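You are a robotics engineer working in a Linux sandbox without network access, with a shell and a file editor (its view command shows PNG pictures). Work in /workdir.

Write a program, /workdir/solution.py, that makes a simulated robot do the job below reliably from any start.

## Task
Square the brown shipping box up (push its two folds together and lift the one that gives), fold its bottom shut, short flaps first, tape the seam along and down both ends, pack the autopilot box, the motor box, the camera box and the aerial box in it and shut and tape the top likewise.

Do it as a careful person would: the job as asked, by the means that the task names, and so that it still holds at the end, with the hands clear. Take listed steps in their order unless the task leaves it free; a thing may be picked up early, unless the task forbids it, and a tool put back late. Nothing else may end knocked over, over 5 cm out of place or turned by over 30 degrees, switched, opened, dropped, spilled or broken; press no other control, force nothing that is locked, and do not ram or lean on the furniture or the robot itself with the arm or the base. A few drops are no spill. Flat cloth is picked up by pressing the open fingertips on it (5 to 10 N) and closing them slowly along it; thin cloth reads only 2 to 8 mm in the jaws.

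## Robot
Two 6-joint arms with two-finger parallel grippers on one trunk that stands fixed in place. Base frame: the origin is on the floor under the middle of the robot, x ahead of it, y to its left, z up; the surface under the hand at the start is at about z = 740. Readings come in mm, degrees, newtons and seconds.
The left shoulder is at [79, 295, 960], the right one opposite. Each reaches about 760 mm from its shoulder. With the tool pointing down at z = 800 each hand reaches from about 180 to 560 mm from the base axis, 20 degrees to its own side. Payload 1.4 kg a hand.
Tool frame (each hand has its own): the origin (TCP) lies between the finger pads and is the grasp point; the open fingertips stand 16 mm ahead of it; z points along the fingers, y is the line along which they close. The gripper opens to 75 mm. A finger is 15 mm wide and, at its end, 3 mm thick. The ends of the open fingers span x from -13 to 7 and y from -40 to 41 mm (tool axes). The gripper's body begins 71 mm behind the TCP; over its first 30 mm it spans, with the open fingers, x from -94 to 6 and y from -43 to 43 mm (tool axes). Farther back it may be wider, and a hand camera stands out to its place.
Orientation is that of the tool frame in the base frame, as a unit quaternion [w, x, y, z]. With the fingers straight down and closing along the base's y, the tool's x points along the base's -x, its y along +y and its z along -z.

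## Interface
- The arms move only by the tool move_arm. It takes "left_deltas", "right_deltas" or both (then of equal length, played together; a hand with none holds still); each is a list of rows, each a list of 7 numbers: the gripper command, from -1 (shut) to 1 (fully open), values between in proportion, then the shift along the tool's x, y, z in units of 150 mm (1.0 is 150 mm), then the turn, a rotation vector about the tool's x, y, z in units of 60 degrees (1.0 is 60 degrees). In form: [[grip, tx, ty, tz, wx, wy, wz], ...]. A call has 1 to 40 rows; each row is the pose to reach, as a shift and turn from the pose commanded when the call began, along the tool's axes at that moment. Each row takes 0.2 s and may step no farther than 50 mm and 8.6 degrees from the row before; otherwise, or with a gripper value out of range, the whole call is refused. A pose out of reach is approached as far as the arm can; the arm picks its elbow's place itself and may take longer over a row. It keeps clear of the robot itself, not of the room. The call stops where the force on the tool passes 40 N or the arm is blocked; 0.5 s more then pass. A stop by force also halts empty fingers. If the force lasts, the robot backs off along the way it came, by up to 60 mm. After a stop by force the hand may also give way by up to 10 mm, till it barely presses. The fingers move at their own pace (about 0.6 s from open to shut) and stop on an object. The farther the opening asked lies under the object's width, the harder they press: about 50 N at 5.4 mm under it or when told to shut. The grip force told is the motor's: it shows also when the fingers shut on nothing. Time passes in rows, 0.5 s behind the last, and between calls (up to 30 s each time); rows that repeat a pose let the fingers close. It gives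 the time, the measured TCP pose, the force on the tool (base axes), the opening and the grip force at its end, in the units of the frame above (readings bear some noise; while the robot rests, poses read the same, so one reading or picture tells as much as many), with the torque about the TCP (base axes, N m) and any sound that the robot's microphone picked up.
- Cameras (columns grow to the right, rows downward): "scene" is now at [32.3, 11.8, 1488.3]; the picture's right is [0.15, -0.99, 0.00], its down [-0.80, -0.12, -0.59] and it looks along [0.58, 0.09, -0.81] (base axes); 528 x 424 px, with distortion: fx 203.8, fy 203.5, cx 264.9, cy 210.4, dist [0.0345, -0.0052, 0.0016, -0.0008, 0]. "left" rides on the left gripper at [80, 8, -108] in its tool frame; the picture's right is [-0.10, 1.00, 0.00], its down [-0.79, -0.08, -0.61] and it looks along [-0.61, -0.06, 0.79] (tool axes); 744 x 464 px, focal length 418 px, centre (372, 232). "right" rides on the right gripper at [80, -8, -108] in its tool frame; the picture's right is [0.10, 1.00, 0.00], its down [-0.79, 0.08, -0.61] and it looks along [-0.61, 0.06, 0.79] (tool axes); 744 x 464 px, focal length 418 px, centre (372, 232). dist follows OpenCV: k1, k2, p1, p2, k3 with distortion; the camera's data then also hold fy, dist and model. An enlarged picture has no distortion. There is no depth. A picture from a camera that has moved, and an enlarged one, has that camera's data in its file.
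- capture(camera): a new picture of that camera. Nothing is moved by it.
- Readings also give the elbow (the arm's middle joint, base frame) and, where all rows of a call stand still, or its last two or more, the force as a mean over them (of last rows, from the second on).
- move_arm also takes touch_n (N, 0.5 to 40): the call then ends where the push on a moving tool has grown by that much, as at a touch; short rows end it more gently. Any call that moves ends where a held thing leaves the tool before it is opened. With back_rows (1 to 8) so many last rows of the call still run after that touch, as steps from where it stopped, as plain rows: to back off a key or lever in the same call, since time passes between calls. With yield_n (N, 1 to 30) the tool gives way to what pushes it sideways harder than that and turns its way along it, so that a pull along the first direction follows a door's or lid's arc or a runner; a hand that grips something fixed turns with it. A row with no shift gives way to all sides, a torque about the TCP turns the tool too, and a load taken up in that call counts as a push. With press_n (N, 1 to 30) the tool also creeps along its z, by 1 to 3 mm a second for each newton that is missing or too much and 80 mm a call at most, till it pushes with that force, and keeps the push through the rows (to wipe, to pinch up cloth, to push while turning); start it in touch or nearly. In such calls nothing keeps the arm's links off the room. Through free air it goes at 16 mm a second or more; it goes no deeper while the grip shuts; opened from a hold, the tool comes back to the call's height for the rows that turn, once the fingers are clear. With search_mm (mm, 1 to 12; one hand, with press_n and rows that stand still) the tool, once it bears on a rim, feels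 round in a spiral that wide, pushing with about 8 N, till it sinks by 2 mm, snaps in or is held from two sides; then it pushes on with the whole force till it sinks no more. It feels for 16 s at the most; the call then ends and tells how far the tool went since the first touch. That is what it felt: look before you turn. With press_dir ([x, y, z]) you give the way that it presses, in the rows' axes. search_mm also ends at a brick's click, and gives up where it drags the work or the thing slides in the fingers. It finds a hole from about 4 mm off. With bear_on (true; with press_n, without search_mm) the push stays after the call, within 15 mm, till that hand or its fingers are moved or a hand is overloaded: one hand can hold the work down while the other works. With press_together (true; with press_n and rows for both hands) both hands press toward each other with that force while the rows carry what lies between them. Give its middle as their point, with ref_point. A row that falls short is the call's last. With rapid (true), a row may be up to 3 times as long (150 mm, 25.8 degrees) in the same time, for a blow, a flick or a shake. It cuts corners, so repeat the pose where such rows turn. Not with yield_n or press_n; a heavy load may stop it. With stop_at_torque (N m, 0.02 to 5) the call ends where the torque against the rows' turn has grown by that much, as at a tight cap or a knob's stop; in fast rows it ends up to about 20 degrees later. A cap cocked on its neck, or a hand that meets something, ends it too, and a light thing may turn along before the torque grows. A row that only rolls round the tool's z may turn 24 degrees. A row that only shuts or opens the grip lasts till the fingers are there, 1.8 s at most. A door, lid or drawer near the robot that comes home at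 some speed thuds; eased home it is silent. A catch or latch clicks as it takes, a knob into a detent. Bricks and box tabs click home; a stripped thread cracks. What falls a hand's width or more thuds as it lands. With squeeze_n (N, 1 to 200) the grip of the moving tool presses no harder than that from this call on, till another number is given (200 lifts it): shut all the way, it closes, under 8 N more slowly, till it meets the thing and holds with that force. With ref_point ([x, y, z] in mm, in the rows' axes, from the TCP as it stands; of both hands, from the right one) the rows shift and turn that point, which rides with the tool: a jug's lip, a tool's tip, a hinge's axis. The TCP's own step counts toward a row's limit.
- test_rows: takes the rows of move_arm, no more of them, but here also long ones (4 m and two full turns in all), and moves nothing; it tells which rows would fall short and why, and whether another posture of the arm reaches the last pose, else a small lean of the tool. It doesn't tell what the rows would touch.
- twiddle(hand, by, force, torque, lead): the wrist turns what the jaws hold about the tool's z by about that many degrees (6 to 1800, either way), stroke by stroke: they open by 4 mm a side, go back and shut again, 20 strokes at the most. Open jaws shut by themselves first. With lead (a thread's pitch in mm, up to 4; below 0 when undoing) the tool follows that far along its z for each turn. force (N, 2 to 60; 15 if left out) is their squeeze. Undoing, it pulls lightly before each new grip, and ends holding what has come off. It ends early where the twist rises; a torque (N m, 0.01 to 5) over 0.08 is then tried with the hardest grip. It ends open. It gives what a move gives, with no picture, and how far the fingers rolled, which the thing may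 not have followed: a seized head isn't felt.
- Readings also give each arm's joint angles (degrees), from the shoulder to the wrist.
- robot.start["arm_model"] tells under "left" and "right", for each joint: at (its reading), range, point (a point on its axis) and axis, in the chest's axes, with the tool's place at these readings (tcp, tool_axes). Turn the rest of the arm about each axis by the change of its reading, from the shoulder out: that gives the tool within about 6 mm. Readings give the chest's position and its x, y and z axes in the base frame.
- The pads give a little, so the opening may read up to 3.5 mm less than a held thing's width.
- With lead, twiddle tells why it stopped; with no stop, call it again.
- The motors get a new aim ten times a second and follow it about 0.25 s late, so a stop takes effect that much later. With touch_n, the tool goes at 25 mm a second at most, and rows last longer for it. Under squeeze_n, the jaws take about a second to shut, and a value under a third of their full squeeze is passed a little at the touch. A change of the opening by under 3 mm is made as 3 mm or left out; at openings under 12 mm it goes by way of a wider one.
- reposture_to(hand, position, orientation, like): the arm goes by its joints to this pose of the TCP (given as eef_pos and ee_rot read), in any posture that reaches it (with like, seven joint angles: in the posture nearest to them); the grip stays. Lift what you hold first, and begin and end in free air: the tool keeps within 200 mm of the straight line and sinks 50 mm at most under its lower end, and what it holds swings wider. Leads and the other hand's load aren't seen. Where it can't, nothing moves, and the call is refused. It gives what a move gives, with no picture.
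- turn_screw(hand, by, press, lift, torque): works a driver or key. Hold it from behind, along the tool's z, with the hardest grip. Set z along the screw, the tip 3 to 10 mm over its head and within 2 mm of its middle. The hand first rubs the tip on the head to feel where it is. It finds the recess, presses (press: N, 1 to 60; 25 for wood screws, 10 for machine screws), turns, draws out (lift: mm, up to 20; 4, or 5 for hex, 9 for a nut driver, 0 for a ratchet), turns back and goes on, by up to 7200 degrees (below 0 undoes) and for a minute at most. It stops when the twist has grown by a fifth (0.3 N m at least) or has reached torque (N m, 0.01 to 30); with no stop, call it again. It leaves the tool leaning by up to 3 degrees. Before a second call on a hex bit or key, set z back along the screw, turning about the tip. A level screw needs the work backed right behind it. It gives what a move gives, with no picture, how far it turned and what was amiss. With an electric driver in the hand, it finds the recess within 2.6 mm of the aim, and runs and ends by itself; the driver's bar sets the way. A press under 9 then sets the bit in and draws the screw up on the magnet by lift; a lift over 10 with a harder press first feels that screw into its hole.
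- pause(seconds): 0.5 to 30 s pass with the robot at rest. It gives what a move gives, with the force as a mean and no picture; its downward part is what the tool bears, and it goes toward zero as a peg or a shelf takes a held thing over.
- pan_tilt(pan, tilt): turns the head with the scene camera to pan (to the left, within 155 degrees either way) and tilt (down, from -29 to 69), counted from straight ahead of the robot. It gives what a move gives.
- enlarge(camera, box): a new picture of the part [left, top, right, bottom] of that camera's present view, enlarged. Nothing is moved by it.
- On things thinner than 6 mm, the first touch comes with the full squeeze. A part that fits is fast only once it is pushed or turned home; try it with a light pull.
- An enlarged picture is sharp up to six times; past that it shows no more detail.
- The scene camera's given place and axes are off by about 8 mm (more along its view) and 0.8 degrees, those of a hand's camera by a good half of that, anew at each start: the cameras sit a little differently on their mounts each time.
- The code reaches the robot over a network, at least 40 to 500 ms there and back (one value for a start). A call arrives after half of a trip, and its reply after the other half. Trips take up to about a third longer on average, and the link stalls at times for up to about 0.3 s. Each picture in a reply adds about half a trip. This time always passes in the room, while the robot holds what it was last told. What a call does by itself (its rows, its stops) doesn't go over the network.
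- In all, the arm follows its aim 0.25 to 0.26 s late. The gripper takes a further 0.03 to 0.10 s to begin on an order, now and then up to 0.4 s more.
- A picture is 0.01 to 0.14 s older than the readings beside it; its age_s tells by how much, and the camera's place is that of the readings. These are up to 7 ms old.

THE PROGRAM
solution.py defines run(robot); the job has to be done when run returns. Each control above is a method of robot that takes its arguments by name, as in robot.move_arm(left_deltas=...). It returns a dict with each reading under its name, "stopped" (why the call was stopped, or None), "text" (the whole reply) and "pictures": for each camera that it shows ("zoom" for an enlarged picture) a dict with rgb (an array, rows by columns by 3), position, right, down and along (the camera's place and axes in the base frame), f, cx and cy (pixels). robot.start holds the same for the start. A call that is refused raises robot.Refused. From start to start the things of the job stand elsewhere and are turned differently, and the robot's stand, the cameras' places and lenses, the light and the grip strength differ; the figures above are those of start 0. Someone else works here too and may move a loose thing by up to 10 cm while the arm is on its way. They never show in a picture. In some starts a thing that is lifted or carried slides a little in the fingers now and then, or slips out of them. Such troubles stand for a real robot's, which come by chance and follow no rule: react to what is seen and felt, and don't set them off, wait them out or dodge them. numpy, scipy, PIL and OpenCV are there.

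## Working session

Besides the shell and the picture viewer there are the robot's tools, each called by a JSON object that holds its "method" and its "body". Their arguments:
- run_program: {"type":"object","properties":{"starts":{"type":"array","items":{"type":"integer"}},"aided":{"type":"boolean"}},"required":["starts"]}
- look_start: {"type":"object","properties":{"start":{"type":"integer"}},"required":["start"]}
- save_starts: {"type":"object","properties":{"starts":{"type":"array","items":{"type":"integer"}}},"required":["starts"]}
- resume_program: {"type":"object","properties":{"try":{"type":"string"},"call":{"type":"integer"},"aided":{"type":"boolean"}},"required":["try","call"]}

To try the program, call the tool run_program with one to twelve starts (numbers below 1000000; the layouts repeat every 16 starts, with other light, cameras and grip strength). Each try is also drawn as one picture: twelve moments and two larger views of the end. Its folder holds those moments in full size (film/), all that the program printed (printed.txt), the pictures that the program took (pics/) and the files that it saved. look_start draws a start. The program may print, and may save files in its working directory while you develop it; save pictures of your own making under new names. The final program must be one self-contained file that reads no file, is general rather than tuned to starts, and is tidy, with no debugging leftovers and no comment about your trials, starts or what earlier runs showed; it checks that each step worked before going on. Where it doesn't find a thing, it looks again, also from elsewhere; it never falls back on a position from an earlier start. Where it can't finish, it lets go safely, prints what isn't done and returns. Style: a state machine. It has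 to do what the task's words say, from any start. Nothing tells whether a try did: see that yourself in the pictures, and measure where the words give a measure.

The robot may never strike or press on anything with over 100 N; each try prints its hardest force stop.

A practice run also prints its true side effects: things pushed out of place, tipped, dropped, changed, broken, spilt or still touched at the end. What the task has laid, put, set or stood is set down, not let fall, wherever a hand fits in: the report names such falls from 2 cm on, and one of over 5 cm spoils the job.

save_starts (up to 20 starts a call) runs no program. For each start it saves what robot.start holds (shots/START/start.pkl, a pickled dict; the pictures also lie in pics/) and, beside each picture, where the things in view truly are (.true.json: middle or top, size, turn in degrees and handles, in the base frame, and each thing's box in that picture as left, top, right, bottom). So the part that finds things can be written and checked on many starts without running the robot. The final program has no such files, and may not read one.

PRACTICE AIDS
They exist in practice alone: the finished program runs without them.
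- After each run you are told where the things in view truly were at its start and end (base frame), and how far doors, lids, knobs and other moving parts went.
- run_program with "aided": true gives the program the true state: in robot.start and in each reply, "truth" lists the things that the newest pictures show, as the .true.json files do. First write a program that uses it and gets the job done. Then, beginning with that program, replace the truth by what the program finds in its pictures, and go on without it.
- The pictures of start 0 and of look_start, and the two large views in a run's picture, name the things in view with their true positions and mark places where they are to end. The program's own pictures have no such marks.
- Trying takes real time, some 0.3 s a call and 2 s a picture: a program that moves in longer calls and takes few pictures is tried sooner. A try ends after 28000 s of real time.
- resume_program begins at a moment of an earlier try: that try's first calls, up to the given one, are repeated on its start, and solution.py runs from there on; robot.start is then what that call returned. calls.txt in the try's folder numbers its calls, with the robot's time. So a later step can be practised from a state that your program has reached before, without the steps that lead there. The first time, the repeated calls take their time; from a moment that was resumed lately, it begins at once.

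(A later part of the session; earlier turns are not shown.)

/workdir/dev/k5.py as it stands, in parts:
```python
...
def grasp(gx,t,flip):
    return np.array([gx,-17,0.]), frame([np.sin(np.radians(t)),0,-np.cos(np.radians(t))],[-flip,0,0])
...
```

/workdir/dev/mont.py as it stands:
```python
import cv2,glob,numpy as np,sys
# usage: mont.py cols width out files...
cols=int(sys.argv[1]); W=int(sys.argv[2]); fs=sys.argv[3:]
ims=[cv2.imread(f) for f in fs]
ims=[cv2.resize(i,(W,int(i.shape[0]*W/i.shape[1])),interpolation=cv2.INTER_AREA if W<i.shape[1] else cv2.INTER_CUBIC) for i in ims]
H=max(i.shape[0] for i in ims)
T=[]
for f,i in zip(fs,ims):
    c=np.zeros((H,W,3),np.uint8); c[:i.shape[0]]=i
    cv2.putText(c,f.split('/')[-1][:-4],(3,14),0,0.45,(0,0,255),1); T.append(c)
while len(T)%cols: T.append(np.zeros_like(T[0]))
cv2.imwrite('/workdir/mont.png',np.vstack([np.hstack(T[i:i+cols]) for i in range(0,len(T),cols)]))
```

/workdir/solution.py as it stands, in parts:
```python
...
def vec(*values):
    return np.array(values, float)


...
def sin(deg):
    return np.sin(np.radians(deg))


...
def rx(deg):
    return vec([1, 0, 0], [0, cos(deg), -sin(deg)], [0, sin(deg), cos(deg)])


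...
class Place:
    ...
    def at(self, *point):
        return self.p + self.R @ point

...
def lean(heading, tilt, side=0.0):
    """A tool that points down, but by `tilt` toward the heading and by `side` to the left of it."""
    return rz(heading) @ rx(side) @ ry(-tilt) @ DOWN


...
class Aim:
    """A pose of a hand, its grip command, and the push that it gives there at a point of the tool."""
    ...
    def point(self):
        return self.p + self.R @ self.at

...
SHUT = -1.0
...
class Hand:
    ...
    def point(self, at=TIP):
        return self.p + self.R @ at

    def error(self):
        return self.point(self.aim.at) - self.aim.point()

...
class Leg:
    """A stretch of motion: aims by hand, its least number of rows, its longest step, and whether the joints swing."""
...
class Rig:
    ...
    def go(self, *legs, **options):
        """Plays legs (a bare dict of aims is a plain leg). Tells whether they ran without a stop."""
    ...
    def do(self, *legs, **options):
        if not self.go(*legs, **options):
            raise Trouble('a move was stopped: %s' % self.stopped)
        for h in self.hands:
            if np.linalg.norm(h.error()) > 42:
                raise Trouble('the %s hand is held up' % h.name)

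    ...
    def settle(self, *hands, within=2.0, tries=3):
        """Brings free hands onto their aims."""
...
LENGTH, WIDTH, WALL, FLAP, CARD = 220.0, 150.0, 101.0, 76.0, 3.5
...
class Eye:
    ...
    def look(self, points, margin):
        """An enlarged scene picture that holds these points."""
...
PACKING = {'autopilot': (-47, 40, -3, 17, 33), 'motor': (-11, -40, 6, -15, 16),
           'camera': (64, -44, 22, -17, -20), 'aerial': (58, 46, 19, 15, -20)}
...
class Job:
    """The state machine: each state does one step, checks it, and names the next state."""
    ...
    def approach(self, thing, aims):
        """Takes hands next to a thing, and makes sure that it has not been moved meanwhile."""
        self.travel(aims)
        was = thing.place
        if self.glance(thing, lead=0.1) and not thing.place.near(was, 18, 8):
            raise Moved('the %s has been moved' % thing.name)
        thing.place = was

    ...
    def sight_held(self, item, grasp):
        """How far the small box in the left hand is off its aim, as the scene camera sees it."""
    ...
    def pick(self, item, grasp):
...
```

{"method": "run_program", "body": {"starts": [540,541,542,543,550,551,552,553,555,567,571,587]}}

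```text
start 540: the program ran to its end; ended at 1186 s after 778 calls; force stops 0; side effects: none; picture: runs/114_start540/film.png
truly, at the start (base frame, mm): brown shipping box middle [460.0, 26.0, 742.0], turned -81.0 degrees; autopilot box middle [297.0, 362.0, 755.0], turned 94.0 degrees; brown shipping box inside top [416.0, 19.0, 818.0], turned -81.0 degrees; motor box middle [429.0, 304.0, 760.0], turned -36.0 degrees; camera box middle [603.0, 285.0, 757.0], turned -61.0 degrees; aerial box middle [256.0, 121.0, 755.0], turned -14.0 degrees; brown shipping box front bottom flap middle [372.0, 12.0, 742.0], turned to 0.0 degrees (shut 90.0, open 0.0); brown shipping box left bottom flap middle [370.0, 47.0, 748.0], turned to 0.0 degrees (shut 90.0, open 0.0); brown shipping box back bottom flap middle [397.0, -136.0, 751.0], turned to 0.0 degrees (shut 90.0, open 0.0); brown shipping box left wall middle [454.0, 61.0, 748.0], turned to 2.0 degrees (shut 90.0, open 0.0); brown shipping box left top flap middle [538.0, 75.0, 748.0], turned to 0.0 degrees (shut 90.0, open 0.0); brown shipping box back wall middle [485.0, -122.0, 751.0], turned to 178.0 degrees (shut 90.0, open 0.0); brown shipping box front top flap middle [547.0, 41.0, 742.0], turned to 0.0 degrees (shut 90.0, open 0.0); brown shipping box back top flap middle [572.0, -107.0, 751.0], turned to 0.0 degrees (shut 90.0, open 0.0)
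truly, at the end (base frame, mm): brown shipping box middle [507.0, -49.0, 792.0], turned -37.0 degrees; aerial box middle [531.0, -114.0, 762.0], turned -35.0 degrees; red tape gun middle [441.0, -505.0, 769.0], turned 26.0 degrees
truly, parts that move: brown shipping box front bottom flap turns from 90 (shut) to 0 (open) degrees: 0 at the start, -0.6 to 90.5 on the way, 90 at the end; brown shipping box left bottom flap turns from 90 (shut) to 0 (open) degrees: 0 at the start, 0 to 155.5 on the way, 89.7 at the end; brown shipping box back bottom flap turns from 90 (shut) to 0 (open) degrees: 0 at the start, 0 to 90.5 on the way, 90 at the end; brown shipping box left wall turns from 90 (shut) to 0 (open) degrees: 2 at the start, 2 to 135 on the way, 90.4 at the end; brown shipping box left top flap turns from 90 (shut) to 0 (open) degrees: 0 at the start, -1.5 to 143.4 on the way, 90 at the end; brown shipping box back wall turns from 90 (shut) to 0 (open) degrees: 178 at the start, 45 to 178 on the way, 89.6 at the end; brown shipping box front top flap turns from 90 (shut) to 0 (open) degrees: 0 at the start, -8.6 to 90.3 on the way, 90.3 at the end; brown shipping box back top flap turns from 90 (shut) to 0 (open) degrees: 0 at the start, -10.7 to 90.3 on the way, 90.1 at the end
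long_flaps: the shipping box has been moved
tape: the tape does not reach down the far wall

start 541: the program ran to its end; ended at 1258 s after 718 calls; force stops 0; side effects: none; picture: runs/114_start541/film.png
truly, at the start (base frame, mm): brown shipping box middle [546.0, -91.0, 742.0], turned -114.0 degrees; autopilot box middle [555.0, 270.0, 755.0], turned -180.0 degrees; brown shipping box inside top [505.0, -73.0, 818.0], turned -114.0 degrees; motor box middle [742.0, 173.0, 760.0], turned -57.0 degrees; camera box middle [522.0, 129.0, 757.0], turned -35.0 degrees; aerial box middle [414.0, 181.0, 755.0], turned -175.0 degrees; brown shipping box back bottom flap middle [403.0, -191.0, 751.0], turned to 0.0 degrees (shut 90.0, open 0.0); brown shipping box front bottom flap middle [465.0, -55.0, 742.0], turned to 0.0 degrees (shut 90.0, open 0.0); brown shipping box back wall middle [484.0, -228.0, 751.0], turned to 178.0 degrees (shut 90.0, open 0.0); brown shipping box left bottom flap middle [483.0, -24.0, 748.0], turned to 0.0 degrees (shut 90.0, open 0.0); brown shipping box left wall middle [560.0, -59.0, 748.0], turned to 2.0 degrees (shut 90.0, open 0.0); brown shipping box back top flap middle [565.0, -264.0, 751.0], turned to 0.0 degrees (shut 90.0, open 0.0); brown shipping box front top flap middle [627.0, -127.0, 742.0], turned to 0.0 degrees (shut 90.0, open 0.0); brown shipping box left top flap middle [638.0, -94.0, 748.0], turned to 0.0 degrees (shut 90.0, open 0.0)
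truly, at the end (base frame, mm): brown shipping box middle [506.0, -58.0, 792.0], turned -39.0 degrees; aerial box middle [528.0, -117.0, 762.0], turned 147.0 degrees
truly, parts that move: brown shipping box back bottom flap turns from 90 (shut) to 0 (open) degrees: 0 at the start, 0 to 90.3 on the way, 90 at the end; brown shipping box front bottom flap turns from 90 (shut) to 0 (open) degrees: 0 at the start, -0.4 to 90.3 on the way, 90 at the end; brown shipping box back wall turns from 90 (shut) to 0 (open) degrees: 178 at the start, 45 to 178 on the way, 89.7 at the end; brown shipping box left bottom flap turns from 90 (shut) to 0 (open) degrees: 0 at the start, -0.8 to 151 on the way, 89.7 at the end; brown shipping box left wall turns from 90 (shut) to 0 (open) degrees: 2 at the start, 2 to 135 on the way, 90.3 at the end; brown shipping box back top flap turns from 90 (shut) to 0 (open) degrees: 0 at the start, -10.7 to 90.3 on the way, 90.1 at the end; brown shipping box front top flap turns from 90 (shut) to 0 (open) degrees: 0 at the start, -8.5 to 90.3 on the way, 90.3 at the end; brown shipping box left top flap turns from 90 (shut) to 0 (open) degrees: 0 at the start, -1.5 to 143.6 on the way, 90 at the end
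pack: the autopilot box is no longer where it was
pack: the autopilot box does not get to the floor

start 542: the program ran to its end; ended at 1112 s after 667 calls; force stops 0; side effects: none; picture: runs/114_start542/film.png
truly, at the start (base frame, mm): autopilot box middle [379.0, 40.0, 755.0], turned -156.0 degrees; brown shipping box inside top [494.0, -239.0, 818.0], turned -109.0 degrees; motor box middle [500.0, 53.0, 760.0], turned 118.0 degrees; camera box middle [338.0, -90.0, 757.0], turned -161.0 degrees; aerial box middle [565.0, 204.0, 755.0], turned -149.0 degrees; brown shipping box front bottom flap middle [452.0, -224.0, 742.0], turned to 0.0 degrees (shut 90.0, open 0.0); brown shipping box back bottom flap middle [402.0, -365.0, 751.0], turned to 0.0 degrees (shut 90.0, open 0.0); brown shipping box left bottom flap middle [467.0, -192.0, 748.0], turned to 0.0 degrees (shut 90.0, open 0.0); brown shipping box left wall middle [547.0, -220.0, 748.0], turned to 2.0 degrees (shut 90.0, open 0.0); brown shipping box back wall middle [486.0, -395.0, 751.0], turned to 178.0 degrees (shut 90.0, open 0.0); brown shipping box left top flap middle [627.0, -249.0, 748.0], turned to 0.0 degrees (shut 90.0, open 0.0); brown shipping box front top flap middle [620.0, -283.0, 742.0], turned to 0.0 degrees (shut 90.0, open 0.0); brown shipping box back top flap middle [570.0, -424.0, 751.0], turned to 0.0 degrees (shut 90.0, open 0.0)
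truly, at the end (base frame, mm): brown shipping box middle [506.0, -57.0, 792.0], turned -37.0 degrees; aerial box middle [527.0, -116.0, 762.0], turned 148.0 degrees
truly, parts that move: brown shipping box front bottom flap turns from 90 (shut) to 0 (open) degrees: 0 at the start, -0.6 to 90.3 on the way, 90 at the end; brown shipping box back bottom flap turns from 90 (shut) to 0 (open) degrees: 0 at the start, 0 to 90.3 on the way, 90 at the end; brown shipping box left bottom flap turns from 90 (shut) to 0 (open) degrees: 0 at the start, -0.7 to 151.7 on the way, 89.7 at the end; brown shipping box left wall turns from 90 (shut) to 0 (open) degrees: 2 at the start, 2 to 135 on the way, 90.3 at the end; brown shipping box back wall turns from 90 (shut) to 0 (open) degrees: 178 at the start, 45 to 178 on the way, 89.7 at the end; brown shipping box left top flap turns from 90 (shut) to 0 (open) degrees: 0 at the start, -1.5 to 143.6 on the way, 90 at the end; brown shipping box front top flap turns from 90 (shut) to 0 (open) degrees: 0 at the start, -7.7 to 90.3 on the way, 90.3 at the end; brown shipping box back top flap turns from 90 (shut) to 0 (open) degrees: 0 at the start, -9.8 to 90.3 on the way, 89.9 at the end

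start 543: the program ran to its end; ended at 1063 s after 665 calls; force stops 0; side effects: none; picture: runs/114_start543/film.png
truly, at the start (base frame, mm): brown shipping box middle [523.0, -105.0, 742.0], turned -96.0 degrees; autopilot box middle [482.0, 142.0, 755.0], turned -44.0 degrees; brown shipping box inside top [479.0, -101.0, 818.0], turned -96.0 degrees; motor box middle [442.0, 344.0, 760.0], turned -57.0 degrees; camera box middle [638.0, 44.0, 757.0], turned 52.0 degrees; aerial box middle [656.0, 183.0, 755.0], turned 163.0 degrees; brown shipping box back bottom flap middle [420.0, -246.0, 751.0], turned to 0.0 degrees (shut 90.0, open 0.0); brown shipping box front bottom flap middle [435.0, -97.0, 742.0], turned to 0.0 degrees (shut 90.0, open 0.0); brown shipping box left bottom flap middle [442.0, -62.0, 748.0], turned to 0.0 degrees (shut 90.0, open 0.0); brown shipping box back wall middle [509.0, -255.0, 751.0], turned to 178.0 degrees (shut 90.0, open 0.0); brown shipping box left wall middle [527.0, -71.0, 748.0], turned to 2.0 degrees (shut 90.0, open 0.0); brown shipping box back top flap middle [597.0, -263.0, 751.0], turned to 0.0 degrees (shut 90.0, open 0.0); brown shipping box front top flap middle [612.0, -114.0, 742.0], turned to 0.0 degrees (shut 90.0, open 0.0); brown shipping box left top flap middle [611.0, -79.0, 748.0], turned to 0.0 degrees (shut 90.0, open 0.0); red tape gun middle [583.0, -487.0, 769.0], turned -1.0 degrees
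truly, at the end (base frame, mm): brown shipping box middle [506.0, -56.0, 792.0], turned -38.0 degrees; aerial box middle [530.0, -114.0, 762.0], turned 148.0 degrees
truly, parts that move: brown shipping box back bottom flap turns from 90 (shut) to 0 (open) degrees: 0 at the start, -0.2 to 90.3 on the way, 90 at the end; brown shipping box front bottom flap turns from 90 (shut) to 0 (open) degrees: 0 at the start, -0.2 to 90.3 on the way, 90 at the end; brown shipping box left bottom flap turns from 90 (shut) to 0 (open) degrees: 0 at the start, -1 to 152.7 on the way, 89.7 at the end; brown shipping box back wall turns from 90 (shut) to 0 (open) degrees: 178 at the start, 45 to 178 on the way, 89.6 at the end; brown shipping box left wall turns from 90 (shut) to 0 (open) degrees: 2 at the start, 2 to 135 on the way, 90.4 at the end; brown shipping box back top flap turns from 90 (shut) to 0 (open) degrees: 0 at the start, -10.6 to 90.3 on the way, 90 at the end; brown shipping box front top flap turns from 90 (shut) to 0 (open) degrees: 0 at the start, -8.4 to 90.3 on the way, 90.3 at the end; brown shipping box left top flap turns from 90 (shut) to 0 (open) degrees: 0 at the start, -1.5 to 143.6 on the way, 90 at the end

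start 550: the program ran to its end; ended at 1035 s after 687 calls; force stops 1, the hardest at 40 N; side effects: none; picture: runs/114_start550/film.png
truly, at the start (base frame, mm): autopilot box middle [461.0, -108.0, 755.0], turned 83.0 degrees; brown shipping box inside top [236.0, -174.0, 818.0], turned -76.0 degrees; motor box middle [404.0, 94.0, 760.0], turned 108.0 degrees; camera box middle [302.0, 110.0, 757.0], turned 57.0 degrees; aerial box middle [573.0, 82.0, 755.0], turned -11.0 degrees; brown shipping box back wall middle [314.0, -309.0, 751.0], turned to 178.0 degrees (shut 90.0, open 0.0); brown shipping box back top flap middle [401.0, -288.0, 751.0], turned to 0.0 degrees (shut 90.0, open 0.0); brown shipping box front top flap middle [365.0, -143.0, 742.0], turned to 0.0 degrees (shut 90.0, open 0.0); brown shipping box left wall middle [271.0, -129.0, 748.0], turned to 2.0 degrees (shut 90.0, open 0.0); brown shipping box left top flap middle [353.0, -109.0, 748.0], turned to 0.0 degrees (shut 90.0, open 0.0); brown shipping box back bottom flap middle [228.0, -330.0, 751.0], turned to 0.0 degrees (shut 90.0, open 0.0); brown shipping box front bottom flap middle [193.0, -184.0, 742.0], turned to 0.0 degrees (shut 90.0, open 0.0); brown shipping box left bottom flap middle [188.0, -149.0, 748.0], turned to 0.0 degrees (shut 90.0, open 0.0); red tape gun middle [417.0, -525.0, 769.0], turned -4.0 degrees; leaflet middle [699.0, -212.0, 873.0], turned -78.0 degrees
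truly, at the end (base frame, mm): brown shipping box middle [501.0, -48.0, 792.0], turned -36.0 degrees; aerial box middle [523.0, -104.0, 762.0], turned -29.0 degrees; red tape gun middle [420.0, -532.0, 769.0], turned -2.0 degrees
truly, parts that move: brown shipping box back wall turns from 90 (shut) to 0 (open) degrees: 178 at the start, 45 to 178 on the way, 89.7 at the end; brown shipping box back top flap turns from 90 (shut) to 0 (open) degrees: 0 at the start, -9.3 to 90.3 on the way, 90 at the end; brown shipping box front top flap turns from 90 (shut) to 0 (open) degrees: 0 at the start, -7.9 to 90.3 on the way, 90.3 at the end; brown shipping box left wall turns from 90 (shut) to 0 (open) degrees: 2 at the start, 2 to 135 on the way, 90.3 at the end; brown shipping box left top flap turns from 90 (shut) to 0 (open) degrees: 0 at the start, -1.5 to 143.6 on the way, 90 at the end; brown shipping box back bottom flap turns from 90 (shut) to 0 (open) degrees: 0 at the start, -0.2 to 90.3 on the way, 90 at the end; brown shipping box front bottom flap turns from 90 (shut) to 0 (open) degrees: 0 at the start, -0.2 to 90.3 on the way, 90 at the end; brown shipping box left bottom flap turns from 90 (shut) to 0 (open) degrees: 0 at the start, -0.9 to 153.6 on the way, 89.7 at the end
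clear: a move was stopped: stopped in row 4 (left hand): the force on the tool passed its limit at 40 N (the readings are from after the stop); the commanded pose is now the measured one

start 551: the program ran to its end; ended at 1297 s after 682 calls; force stops 0; side effects: none; picture: runs/114_start551/film.png
truly, at the start (base frame, mm): brown shipping box middle [517.0, -101.0, 742.0], turned -82.0 degrees; autopilot box middle [574.0, 237.0, 755.0], turned 15.0 degrees; brown shipping box inside top [473.0, -108.0, 818.0], turned -82.0 degrees; motor box middle [379.0, 159.0, 760.0], turned -34.0 degrees; camera box middle [491.0, 110.0, 757.0], turned 153.0 degrees; aerial box middle [610.0, 133.0, 755.0], turned 28.0 degrees; brown shipping box left bottom flap middle [428.0, -78.0, 748.0], turned to 0.0 degrees (shut 90.0, open 0.0); brown shipping box front bottom flap middle [429.0, -114.0, 742.0], turned to 0.0 degrees (shut 90.0, open 0.0); brown shipping box back bottom flap middle [450.0, -262.0, 751.0], turned to 0.0 degrees (shut 90.0, open 0.0); brown shipping box left wall middle [512.0, -67.0, 748.0], turned to 2.0 degrees (shut 90.0, open 0.0); brown shipping box right bottom flap middle [458.0, -296.0, 744.0], turned to -0.0 degrees (shut 90.0, open 0.0); brown shipping box back wall middle [538.0, -250.0, 751.0], turned to 178.0 degrees (shut 90.0, open 0.0); brown shipping box left top flap middle [596.0, -55.0, 748.0], turned to 0.0 degrees (shut 90.0, open 0.0); brown shipping box front top flap middle [605.0, -89.0, 742.0], turned to 0.0 degrees (shut 90.0, open 0.0); brown shipping box back top flap middle [626.0, -238.0, 751.0], turned to 0.0 degrees (shut 90.0, open 0.0)
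truly, at the end (base frame, mm): brown shipping box middle [505.0, -52.0, 792.0], turned -38.0 degrees; aerial box middle [528.0, -110.0, 762.0], turned -33.0 degrees
truly, parts that move: brown shipping box left bottom flap turns from 90 (shut) to 0 (open) degrees: 0 at the start, -1 to 153.6 on the way, 89.7 at the end; brown shipping box front bottom flap turns from 90 (shut) to 0 (open) degrees: 0 at the start, -0.3 to 90.3 on the way, 90 at the end; brown shipping box back bottom flap turns from 90 (shut) to 0 (open) degrees: 0 at the start, 0 to 90.4 on the way, 90 at the end; brown shipping box left wall turns from 90 (shut) to 0 (open) degrees: 2 at the start, 2 to 135 on the way, 90.2 at the end; brown shipping box right bottom flap turns from 90 (shut) to 0 (open) degrees: -0 at the start, -0.5 to 147.7 on the way, 89.7 at the end; brown shipping box back wall turns from 90 (shut) to 0 (open) degrees: 178 at the start, 45 to 178 on the way, 89.8 at the end; brown shipping box left top flap turns from 90 (shut) to 0 (open) degrees: 0 at the start, -1.5 to 143.7 on the way, 90 at the end; brown shipping box front top flap turns from 90 (shut) to 0 (open) degrees: 0 at the start, -7.5 to 90.3 on the way, 90.3 at the end
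clear: a move was stopped: stopped in row 12 (left hand): the held thing left the tool; the commanded pose is now the measured one
pack: the autopilot box is no longer where it was

start 552: the program ran to its end; ended at 1170 s after 652 calls; force stops 0; side effects: none; picture: runs/114_start552/film.png
truly, at the start (base frame, mm): brown shipping box middle [432.0, -5.0, 742.0], turned -74.0 degrees; autopilot box middle [319.0, 205.0, 755.0], turned -103.0 degrees; brown shipping box inside top [389.0, -17.0, 818.0], turned -74.0 degrees; motor box middle [700.0, 182.0, 760.0], turned 86.0 degrees; camera box middle [434.0, 303.0, 757.0], turned -150.0 degrees; aerial box middle [536.0, 271.0, 755.0], turned 127.0 degrees; brown shipping box left bottom flap middle [341.0, 6.0, 748.0], turned to 0.0 degrees (shut 90.0, open 0.0); brown shipping box front bottom flap middle [346.0, -28.0, 742.0], turned to 0.0 degrees (shut 90.0, open 0.0); brown shipping box back bottom flap middle [387.0, -173.0, 751.0], turned to 0.0 degrees (shut 90.0, open 0.0); brown shipping box left wall middle [423.0, 29.0, 748.0], turned to 2.0 degrees (shut 90.0, open 0.0); brown shipping box back wall middle [472.0, -149.0, 751.0], turned to 178.0 degrees (shut 90.0, open 0.0); brown shipping box left top flap middle [504.0, 52.0, 748.0], turned to 0.0 degrees (shut 90.0, open 0.0); brown shipping box front top flap middle [518.0, 19.0, 742.0], turned to 0.0 degrees (shut 90.0, open 0.0); brown shipping box back top flap middle [558.0, -125.0, 751.0], turned to 0.0 degrees (shut 90.0, open 0.0)
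truly, at the end (base frame, mm): brown shipping box middle [500.0, -51.0, 792.0], turned -37.0 degrees; aerial box middle [524.0, -112.0, 762.0], turned 148.0 degrees
truly, parts that move: brown shipping box left bottom flap turns from 90 (shut) to 0 (open) degrees: 0 at the start, -0.4 to 153.5 on the way, 89.7 at the end; brown shipping box front bottom flap turns from 90 (shut) to 0 (open) degrees: 0 at the start, -0.4 to 90.3 on the way, 90 at the end; brown shipping box back bottom flap turns from 90 (shut) to 0 (open) degrees: 0 at the start, -0.4 to 90.3 on the way, 90 at the end; brown shipping box left wall turns from 90 (shut) to 0 (open) degrees: 2 at the start, 2 to 135 on the way, 90.4 at the end; brown shipping box back wall turns from 90 (shut) to 0 (open) degrees: 178 at the start, 45 to 178 on the way, 89.6 at the end; brown shipping box left top flap turns from 90 (shut) to 0 (open) degrees: 0 at the start, -1.5 to 143.6 on the way, 90 at the end; brown shipping box front top flap turns from 90 (shut) to 0 (open) degrees: 0 at the start, -7.3 to 90.3 on the way, 90.3 at the end; brown shipping box back top flap turns from 90 (shut) to 0 (open) degrees: 0 at the start, -9.5 to 90.3 on the way, 89.9 at the end

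start 553: the program ran to its end; ended at 1031 s after 668 calls; force stops 0; side effects: none; picture: runs/114_start553/film.png
truly, at the start (base frame, mm): brown shipping box middle [439.0, -217.0, 742.0], turned -60.0 degrees; autopilot box middle [618.0, 56.0, 755.0], turned 27.0 degrees; brown shipping box inside top [400.0, -239.0, 818.0], turned -60.0 degrees; motor box middle [471.0, -26.0, 760.0], turned -90.0 degrees; camera box middle [331.0, 7.0, 757.0], turned -120.0 degrees; aerial box middle [367.0, 169.0, 755.0], turned 8.0 degrees; brown shipping box left bottom flap middle [348.0, -229.0, 748.0], turned to 0.0 degrees (shut 90.0, open 0.0); brown shipping box front bottom flap middle [362.0, -261.0, 742.0], turned to 0.0 degrees (shut 90.0, open 0.0); brown shipping box left wall middle [422.0, -187.0, 748.0], turned to 2.0 degrees (shut 90.0, open 0.0); brown shipping box left top flap middle [495.0, -144.0, 748.0], turned to 0.0 degrees (shut 90.0, open 0.0); brown shipping box back bottom flap middle [437.0, -391.0, 751.0], turned to 0.0 degrees (shut 90.0, open 0.0); brown shipping box front top flap middle [516.0, -173.0, 742.0], turned to 0.0 degrees (shut 90.0, open 0.0); brown shipping box back wall middle [514.0, -347.0, 751.0], turned to 178.0 degrees (shut 90.0, open 0.0); brown shipping box back top flap middle [591.0, -303.0, 751.0], turned to 0.0 degrees (shut 90.0, open 0.0); leaflet middle [759.0, -245.0, 873.0], turned -84.0 degrees
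truly, at the end (base frame, mm): brown shipping box middle [512.0, -53.0, 792.0], turned -38.0 degrees; aerial box middle [533.0, -109.0, 762.0], turned -32.0 degrees
truly, parts that move: brown shipping box left bottom flap turns from 90 (shut) to 0 (open) degrees: 0 at the start, -0.8 to 151 on the way, 89.7 at the end; brown shipping box front bottom flap turns from 90 (shut) to 0 (open) degrees: 0 at the start, -0.2 to 90.3 on the way, 90 at the end; brown shipping box left wall turns from 90 (shut) to 0 (open) degrees: 2 at the start, 2 to 135 on the way, 90.3 at the end; brown shipping box left top flap turns from 90 (shut) to 0 (open) degrees: 0 at the start, -1.3 to 143.5 on the way, 90 at the end; brown shipping box back bottom flap turns from 90 (shut) to 0 (open) degrees: 0 at the start, 0 to 90.3 on the way, 90 at the end; brown shipping box front top flap turns from 90 (shut) to 0 (open) degrees: 0 at the start, -7.5 to 90.3 on the way, 90.3 at the end; brown shipping box back wall turns from 90 (shut) to 0 (open) degrees: 178 at the start, 45 to 178 on the way, 89.7 at the end; brown shipping box back top flap turns from 90 (shut) to 0 (open) degrees: 0 at the start, -10 to 90.3 on the way, 90 at the end
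pack: the camera box is no longer where it was

start 555: the program ran to its end; ended at 1733 s after 905 calls; force stops 0; side effects: none; picture: runs/114_start555/film.png
truly, at the start (base frame, mm): brown shipping box middle [420.0, -237.0, 742.0], turned -101.0 degrees; autopilot box middle [427.0, 19.0, 755.0], turned -172.0 degrees; brown shipping box inside top [377.0, -229.0, 818.0], turned -101.0 degrees; motor box middle [641.0, 4.0, 760.0], turned -121.0 degrees; camera box middle [499.0, 112.0, 757.0], turned 165.0 degrees; aerial box middle [611.0, 157.0, 755.0], turned -99.0 degrees; brown shipping box left bottom flap middle [343.0, -187.0, 748.0], turned to 0.0 degrees (shut 90.0, open 0.0); brown shipping box front bottom flap middle [333.0, -221.0, 742.0], turned to 0.0 degrees (shut 90.0, open 0.0); brown shipping box left wall middle [427.0, -203.0, 748.0], turned to 2.0 degrees (shut 90.0, open 0.0); brown shipping box back bottom flap middle [305.0, -368.0, 751.0], turned to 0.0 degrees (shut 90.0, open 0.0); brown shipping box left top flap middle [510.0, -218.0, 748.0], turned to 0.0 degrees (shut 90.0, open 0.0); brown shipping box back wall middle [392.0, -384.0, 751.0], turned to 178.0 degrees (shut 90.0, open 0.0); brown shipping box front top flap middle [508.0, -254.0, 742.0], turned to 0.0 degrees (shut 90.0, open 0.0); brown shipping box back top flap middle [480.0, -401.0, 751.0], turned to 0.0 degrees (shut 90.0, open 0.0)
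truly, at the end (base frame, mm): brown shipping box middle [506.0, -50.0, 792.0], turned -37.0 degrees; aerial box middle [532.0, -109.0, 762.0], turned 148.0 degrees
truly, parts that move: brown shipping box left bottom flap turns from 90 (shut) to 0 (open) degrees: 0 at the start, -0.9 to 152.6 on the way, 89.7 at the end; brown shipping box front bottom flap turns from 90 (shut) to 0 (open) degrees: 0 at the start, -0.1 to 90.3 on the way, 90 at the end; brown shipping box left wall turns from 90 (shut) to 0 (open) degrees: 2 at the start, 2 to 135 on the way, 90.4 at the end; brown shipping box back bottom flap turns from 90 (shut) to 0 (open) degrees: 0 at the start, -0.1 to 90.4 on the way, 90 at the end; brown shipping box left top flap turns from 90 (shut) to 0 (open) degrees: 0 at the start, -1.5 to 143.6 on the way, 90 at the end; brown shipping box back wall turns from 90 (shut) to 0 (open) degrees: 178 at the start, 45 to 178 on the way, 89.6 at the end; brown shipping box front top flap turns from 90 (shut) to 0 (open) degrees: 0 at the start, -8.5 to 90.3 on the way, 90.3 at the end; brown shipping box back top flap turns from 90 (shut) to 0 (open) degrees: 0 at the start, -10.2 to 90.3 on the way, 89.9 at the end
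clear: a move was stopped: stopped in row 3 (left hand): the held thing left the tool; the commanded pose is now the measured one
pack: a move was stopped: stopped in row 1 (left hand): the held thing left the tool; the commanded pose is now the measured one

start 567: the program ran to its end; ended at 1055 s after 680 calls; force stops 0; side effects: none; picture: runs/114_start567/film.png
truly, at the start (base frame, mm): brown shipping box middle [517.0, -101.0, 742.0], turned -82.0 degrees; autopilot box middle [574.0, 237.0, 755.0], turned 15.0 degrees; brown shipping box inside top [473.0, -108.0, 818.0], turned -82.0 degrees; motor box middle [379.0, 159.0, 760.0], turned -34.0 degrees; camera box middle [491.0, 110.0, 757.0], turned 153.0 degrees; aerial box middle [610.0, 133.0, 755.0], turned 28.0 degrees; brown shipping box left bottom flap middle [428.0, -78.0, 748.0], turned to 0.0 degrees (shut 90.0, open 0.0); brown shipping box front bottom flap middle [429.0, -114.0, 742.0], turned to 0.0 degrees (shut 90.0, open 0.0); brown shipping box back bottom flap middle [450.0, -262.0, 751.0], turned to 0.0 degrees (shut 90.0, open 0.0); brown shipping box left wall middle [512.0, -67.0, 748.0], turned to 2.0 degrees (shut 90.0, open 0.0); brown shipping box back wall middle [538.0, -250.0, 751.0], turned to 178.0 degrees (shut 90.0, open 0.0); brown shipping box left top flap middle [596.0, -55.0, 748.0], turned to 0.0 degrees (shut 90.0, open 0.0); brown shipping box front top flap middle [605.0, -89.0, 742.0], turned to 0.0 degrees (shut 90.0, open 0.0); brown shipping box back top flap middle [626.0, -238.0, 751.0], turned to 0.0 degrees (shut 90.0, open 0.0)
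truly, at the end (base frame, mm): brown shipping box middle [510.0, -50.0, 792.0], turned -37.0 degrees; aerial box middle [534.0, -106.0, 762.0], turned -34.0 degrees
truly, parts that move: brown shipping box left bottom flap turns from 90 (shut) to 0 (open) degrees: 0 at the start, -0.8 to 156.2 on the way, 89.7 at the end; brown shipping box front bottom flap turns from 90 (shut) to 0 (open) degrees: 0 at the start, -0.3 to 90.4 on the way, 90 at the end; brown shipping box back bottom flap turns from 90 (shut) to 0 (open) degrees: 0 at the start, 0 to 90.4 on the way, 90 at the end; brown shipping box left wall turns from 90 (shut) to 0 (open) degrees: 2 at the start, 2 to 135 on the way, 90.3 at the end; brown shipping box back wall turns from 90 (shut) to 0 (open) degrees: 178 at the start, 45 to 178 on the way, 89.7 at the end; brown shipping box left top flap turns from 90 (shut) to 0 (open) degrees: 0 at the start, -1.5 to 143.6 on the way, 90 at the end; brown shipping box front top flap turns from 90 (shut) to 0 (open) degrees: 0 at the start, -7 to 90.3 on the way, 90.3 at the end; brown shipping box back top flap turns from 90 (shut) to 0 (open) degrees: 0 at the start, -9.9 to 90.3 on the way, 90 at the end

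start 571: the program ran to its end; ended at 1174 s after 728 calls; force stops 0; side effects: none; picture: runs/114_start571/film.png
truly, at the start (base frame, mm): brown shipping box middle [420.0, -237.0, 742.0], turned -101.0 degrees; autopilot box middle [427.0, 19.0, 755.0], turned -172.0 degrees; brown shipping box inside top [377.0, -229.0, 818.0], turned -101.0 degrees; motor box middle [641.0, 4.0, 760.0], turned -121.0 degrees; camera box middle [499.0, 113.0, 757.0], turned 165.0 degrees; aerial box middle [611.0, 158.0, 755.0], turned -99.0 degrees; brown shipping box left bottom flap middle [344.0, -187.0, 748.0], turned to 0.0 degrees (shut 90.0, open 0.0); brown shipping box front bottom flap middle [333.0, -220.0, 742.0], turned to 0.0 degrees (shut 90.0, open 0.0); brown shipping box left wall middle [427.0, -202.0, 748.0], turned to 2.0 degrees (shut 90.0, open 0.0); brown shipping box back bottom flap middle [305.0, -368.0, 751.0], turned to 0.0 degrees (shut 90.0, open 0.0); brown shipping box left top flap middle [510.0, -218.0, 748.0], turned to 0.0 degrees (shut 90.0, open 0.0); brown shipping box back wall middle [393.0, -384.0, 751.0], turned to 178.0 degrees (shut 90.0, open 0.0); brown shipping box back top flap middle [480.0, -401.0, 751.0], turned to 0.0 degrees (shut 90.0, open 0.0)
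truly, at the end (base frame, mm): brown shipping box middle [511.0, -53.0, 792.0], turned -38.0 degrees; aerial box middle [533.0, -112.0, 762.0], turned 148.0 degrees
truly, parts that move: brown shipping box left bottom flap turns from 90 (shut) to 0 (open) degrees: 0 at the start, -0.6 to 154.4 on the way, 89.7 at the end; brown shipping box front bottom flap turns from 90 (shut) to 0 (open) degrees: 0 at the start, -0.6 to 90.3 on the way, 90 at the end; brown shipping box left wall turns from 90 (shut) to 0 (open) degrees: 2 at the start, 2 to 135 on the way, 90.2 at the end; brown shipping box back bottom flap turns from 90 (shut) to 0 (open) degrees: 0 at the start, 0 to 90.4 on the way, 90 at the end; brown shipping box left top flap turns from 90 (shut) to 0 (open) degrees: 0 at the start, -1.5 to 143.6 on the way, 90 at the end; brown shipping box back wall turns from 90 (shut) to 0 (open) degrees: 178 at the start, 45 to 178 on the way, 89.8 at the end; brown shipping box back top flap turns from 90 (shut) to 0 (open) degrees: 0 at the start, -10.9 to 90.3 on the way, 90 at the end; brown shipping box front top flap turns from 90 (shut) to 0 (open) degrees: 0 at the start, -7.9 to 90.3 on the way, 90.3 at the end
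pack: the autopilot box does not get to the floor

start 587: the program ran to its end; ended at 1106 s after 695 calls; force stops 0; side effects: none; picture: runs/114_start587/film.png
truly, at the start (base frame, mm): brown shipping box middle [420.0, -237.0, 742.0], turned -101.0 degrees; autopilot box middle [427.0, 19.0, 755.0], turned -172.0 degrees; brown shipping box inside top [377.0, -229.0, 818.0], turned -101.0 degrees; motor box middle [641.0, 4.0, 760.0], turned -121.0 degrees; camera box middle [499.0, 112.0, 757.0], turned 165.0 degrees; aerial box middle [611.0, 157.0, 755.0], turned -99.0 degrees; brown shipping box front bottom flap middle [333.0, -221.0, 742.0], turned to 0.0 degrees (shut 90.0, open 0.0); brown shipping box left bottom flap middle [343.0, -187.0, 748.0], turned to 0.0 degrees (shut 90.0, open 0.0); brown shipping box back bottom flap middle [305.0, -368.0, 751.0], turned to 0.0 degrees (shut 90.0, open 0.0); brown shipping box left wall middle [427.0, -203.0, 748.0], turned to 2.0 degrees (shut 90.0, open 0.0); brown shipping box back wall middle [392.0, -384.0, 751.0], turned to 178.0 degrees (shut 90.0, open 0.0); brown shipping box left top flap middle [510.0, -218.0, 748.0], turned to 0.0 degrees (shut 90.0, open 0.0); brown shipping box front top flap middle [508.0, -254.0, 742.0], turned to 0.0 degrees (shut 90.0, open 0.0); brown shipping box back top flap middle [480.0, -401.0, 751.0], turned to 0.0 degrees (shut 90.0, open 0.0)
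truly, at the end (base frame, mm): brown shipping box middle [496.0, -55.0, 792.0], turned -38.0 degrees; aerial box middle [523.0, -113.0, 762.0], turned 147.0 degrees
truly, parts that move: brown shipping box front bottom flap turns from 90 (shut) to 0 (open) degrees: 0 at the start, 0 to 90.3 on the way, 90 at the end; brown shipping box left bottom flap turns from 90 (shut) to 0 (open) degrees: 0 at the start, -1.1 to 152.2 on the way, 89.7 at the end; brown shipping box back bottom flap turns from 90 (shut) to 0 (open) degrees: 0 at the start, 0 to 90.3 on the way, 90 at the end; brown shipping box left wall turns from 90 (shut) to 0 (open) degrees: 2 at the start, 2 to 135 on the way, 90.4 at the end; brown shipping box back wall turns from 90 (shut) to 0 (open) degrees: 178 at the start, 45 to 178 on the way, 89.6 at the end; brown shipping box left top flap turns from 90 (shut) to 0 (open) degrees: 0 at the start, -1.5 to 143.6 on the way, 90 at the end; brown shipping box front top flap turns from 90 (shut) to 0 (open) degrees: 0 at the start, -8.6 to 90.3 on the way, 90.3 at the end; brown shipping box back top flap turns from 90 (shut) to 0 (open) degrees: 0 at the start, -10 to 90.3 on the way, 90 at the end
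```

```bash
cd /workdir; f=""; for d in runs/114_start*; do f="$f $(ls $d/film/*.png | sort -V | tail -1)"; done; python3 dev/mont.py 4 480 $f; cp mont.png mont2.png; f=""; for d in runs/114_start*; do f="$f $(ls $d/pics/*zoom*.png | sort -V | tail -1)"; done; python3 dev/mont.py 6 320 $f; awk '$1>=38 && $1<=125 {printf "%s:%s:%s ", $1, $2, substr($4,1,3)}' runs/114_start550/calls.txt
```

```text
38:33.3:enl 39:34.2:mov 40:34.2:enl 41:34.4:enl 42:34.5:enl 43:34.6:enl 44:38.1:mov 45:38.2:cap 46:39.7:mov 47:43.4:mov 48:44.6:mov 49:49.2:mov 50:50.6:mov 51:51.8:mov 52:52.7:mov 53:57.3:mov 54:58.9:mov 55:59.9:mov 56:61.9:mov 57:65.3:mov 58:65.4:enl 59:65.5:enl 60:65.6:enl 61:66.2:enl 62:69.7:mov 63:69.8:cap 64:71.3:mov 65:72.0:mov 66:72.9:mov 67:76.7:mov 68:77.9:mov 69:82.5:mov 70:84.0:mov 71:86.0:mov 72:91.1:mov 73:91.2:enl 74:91.3:enl 75:91.5:enl 76:91.6:enl 77:96.0:mov 78:96.0:cap 79:97.5:mov 80:98.3:mov 81:101.5:mov 82:102.6:mov 83:106.2:mov 84:107.8:mov 85:109.8:mov 86:114.8:mov 87:114.8:enl 88:115.0:enl 89:115.1:enl 90:115.3:enl 91:120.7:mov 92:121.5:mov 93:121.5:cap 94:123.0:mov 95:123.8:mov 96:127.8:mov 97:129.0:mov 98:132.4:mov 99:133.9:mov 100:135.9:mov 101:141.1:mov 102:141.2:enl 103:141.3:enl 104:141.5:enl 105:141.6:enl 106:148.1:mov 107:148.8:mov 108:148.9:cap 109:150.4:mov 110:153.6:mov 111:154.7:mov 112:157.7:mov 113:159.3:mov 114:161.3:mov 115:166.7:mov 116:166.8:enl 117:167.0:enl 118:167.1:enl 119:167.4:enl 120:169.9:mov 121:170.0:enl 122:174.6:mov 123:174.7:enl 124:177.4:mov 125:182.2:mov 
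```

View /workdir/mont.png

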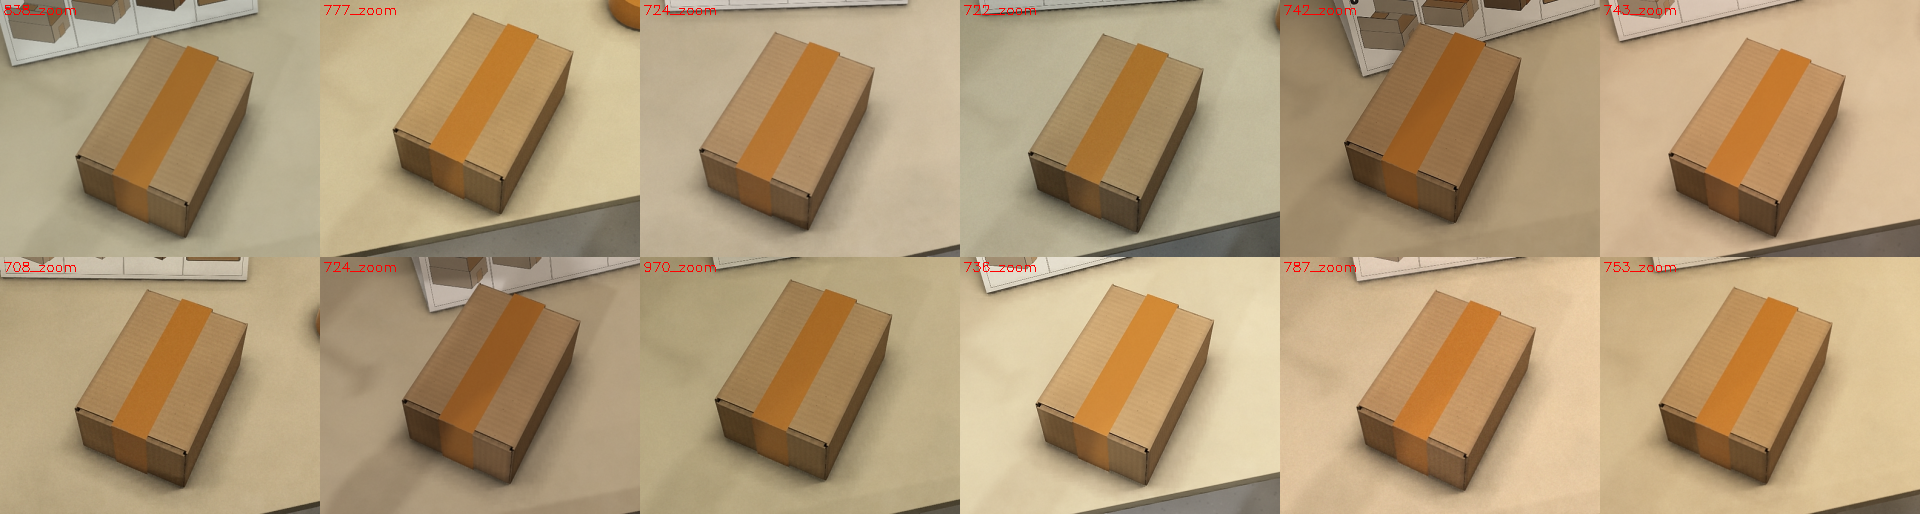

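View /workdir/mont2.png

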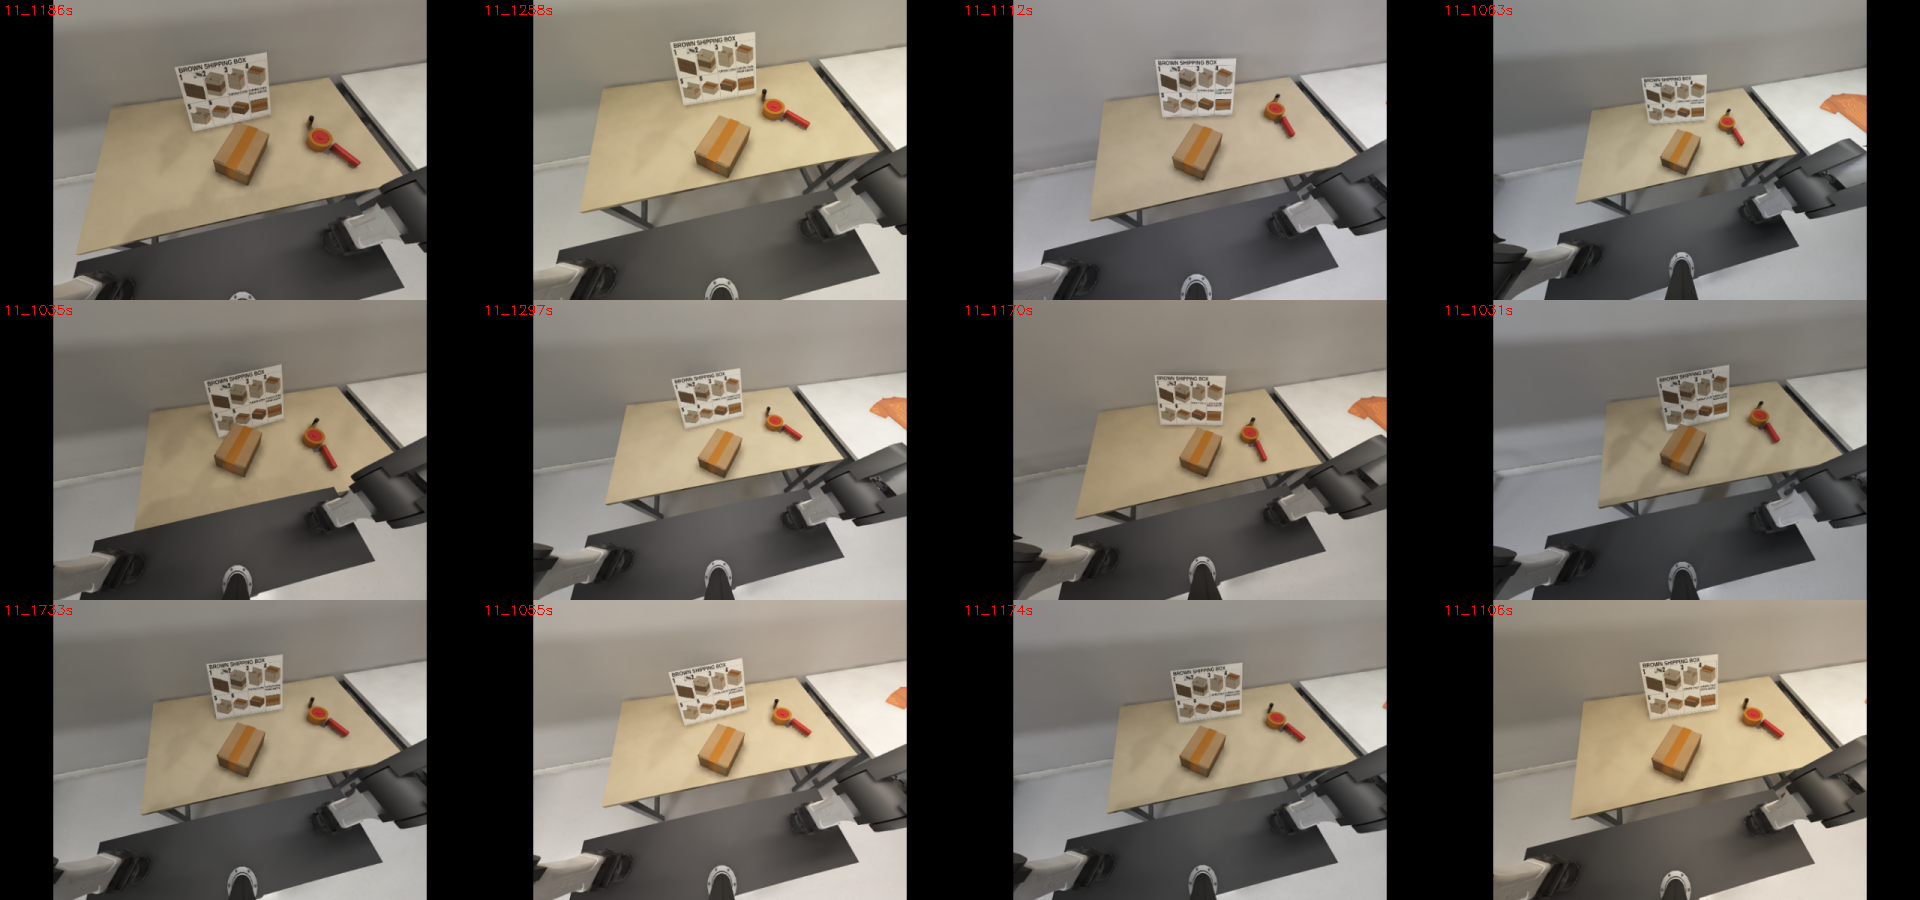

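```bash
cd /workdir; cat > dev/x_jam.py <<'E'


def _insert(self, item, grasp):
    h, rig, place = self.left, self.rig, self.box.place
    self.pick(item, grasp)
    shift = None
    probes = [(0,0,0,0),(4,0,0,0),(-4,0,0,0),(0,-4,0,0),(0,3,0,0),(0,0,3,0),(0,0,-3,0),(0,0,0,3),(0,0,0,-3),(8,0,0,0),(-8,0,0,0),(0,-8,0,0),(0,0,6,0),(0,0,0,0)]
    out, n = [], 0
    for pr in probes:
        u, v, tilt, side, along = vec(*PACKING[item.name]) + vec(*pr, 0)

        def over(share, up):
            turn = place.R @ rx(side * share)
            middle = place.at(u - 8 * np.sign(u) * (1 - share), v * share, 2 * CARD + up + item.form[1] / 2 * abs(sin(side * share)))
            return Aim(middle - shift + turn @ (along, 0, grasp.point[2]), turn @ lean(0, max(tilt, (up - 140) / 3)), SHUT)
        if shift is None:
            shift = np.zeros(3)
            self.approach(self.box, {h: over(0.3, 195)})
            rig.settle(h)
            shift = self.sight_held(item, grasp)
            out.append('shift %s' % np.round(place.R.T @ shift))
        way = [over(0.3, 188), over(0.45, 125), over(1, 58)]
        rig.do(*(Leg({h: aim}, step=18) for aim in way))
        rig.settle(h, tries=1)
        e1 = place.R.T @ h.error()
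        rig.go(Leg({h: over(1, 14)}, step=12), Leg({h: over(1, -3)}, step=6))
        e = place.R.T @ h.error()
        out.append('%s:%.0f(%.0f,%.0f)' % (''.join('%s%+d' % (k, x) for k, x in zip('uvts', pr) if x) or '0', e[2] - 3, e[0], e[1]))
        if e[2] > 14 and n < 3 or len(out) == 2:
            n += 1
            self.eye.look(place.at(-40, 0, 170), 190)
            out[-1] += '*'
        rig.go(*(Leg({h: aim}, step=15) for aim in way[:0:-1]))
        h.bias = np.zeros(6)
    print(' '.join(out))
    self.eye.look(place.at(0, 0, 100), 220)
    raise KeyboardInterrupt


Job.insert = _insert
_run = run


def run(robot):
    try:
        _run(robot)
    except KeyboardInterrupt:
        pass
E
cat bak/solution_114.py dev/x_jam.py > solution.py; python3 -m py_compile solution.py
```

```text
(no output)
```

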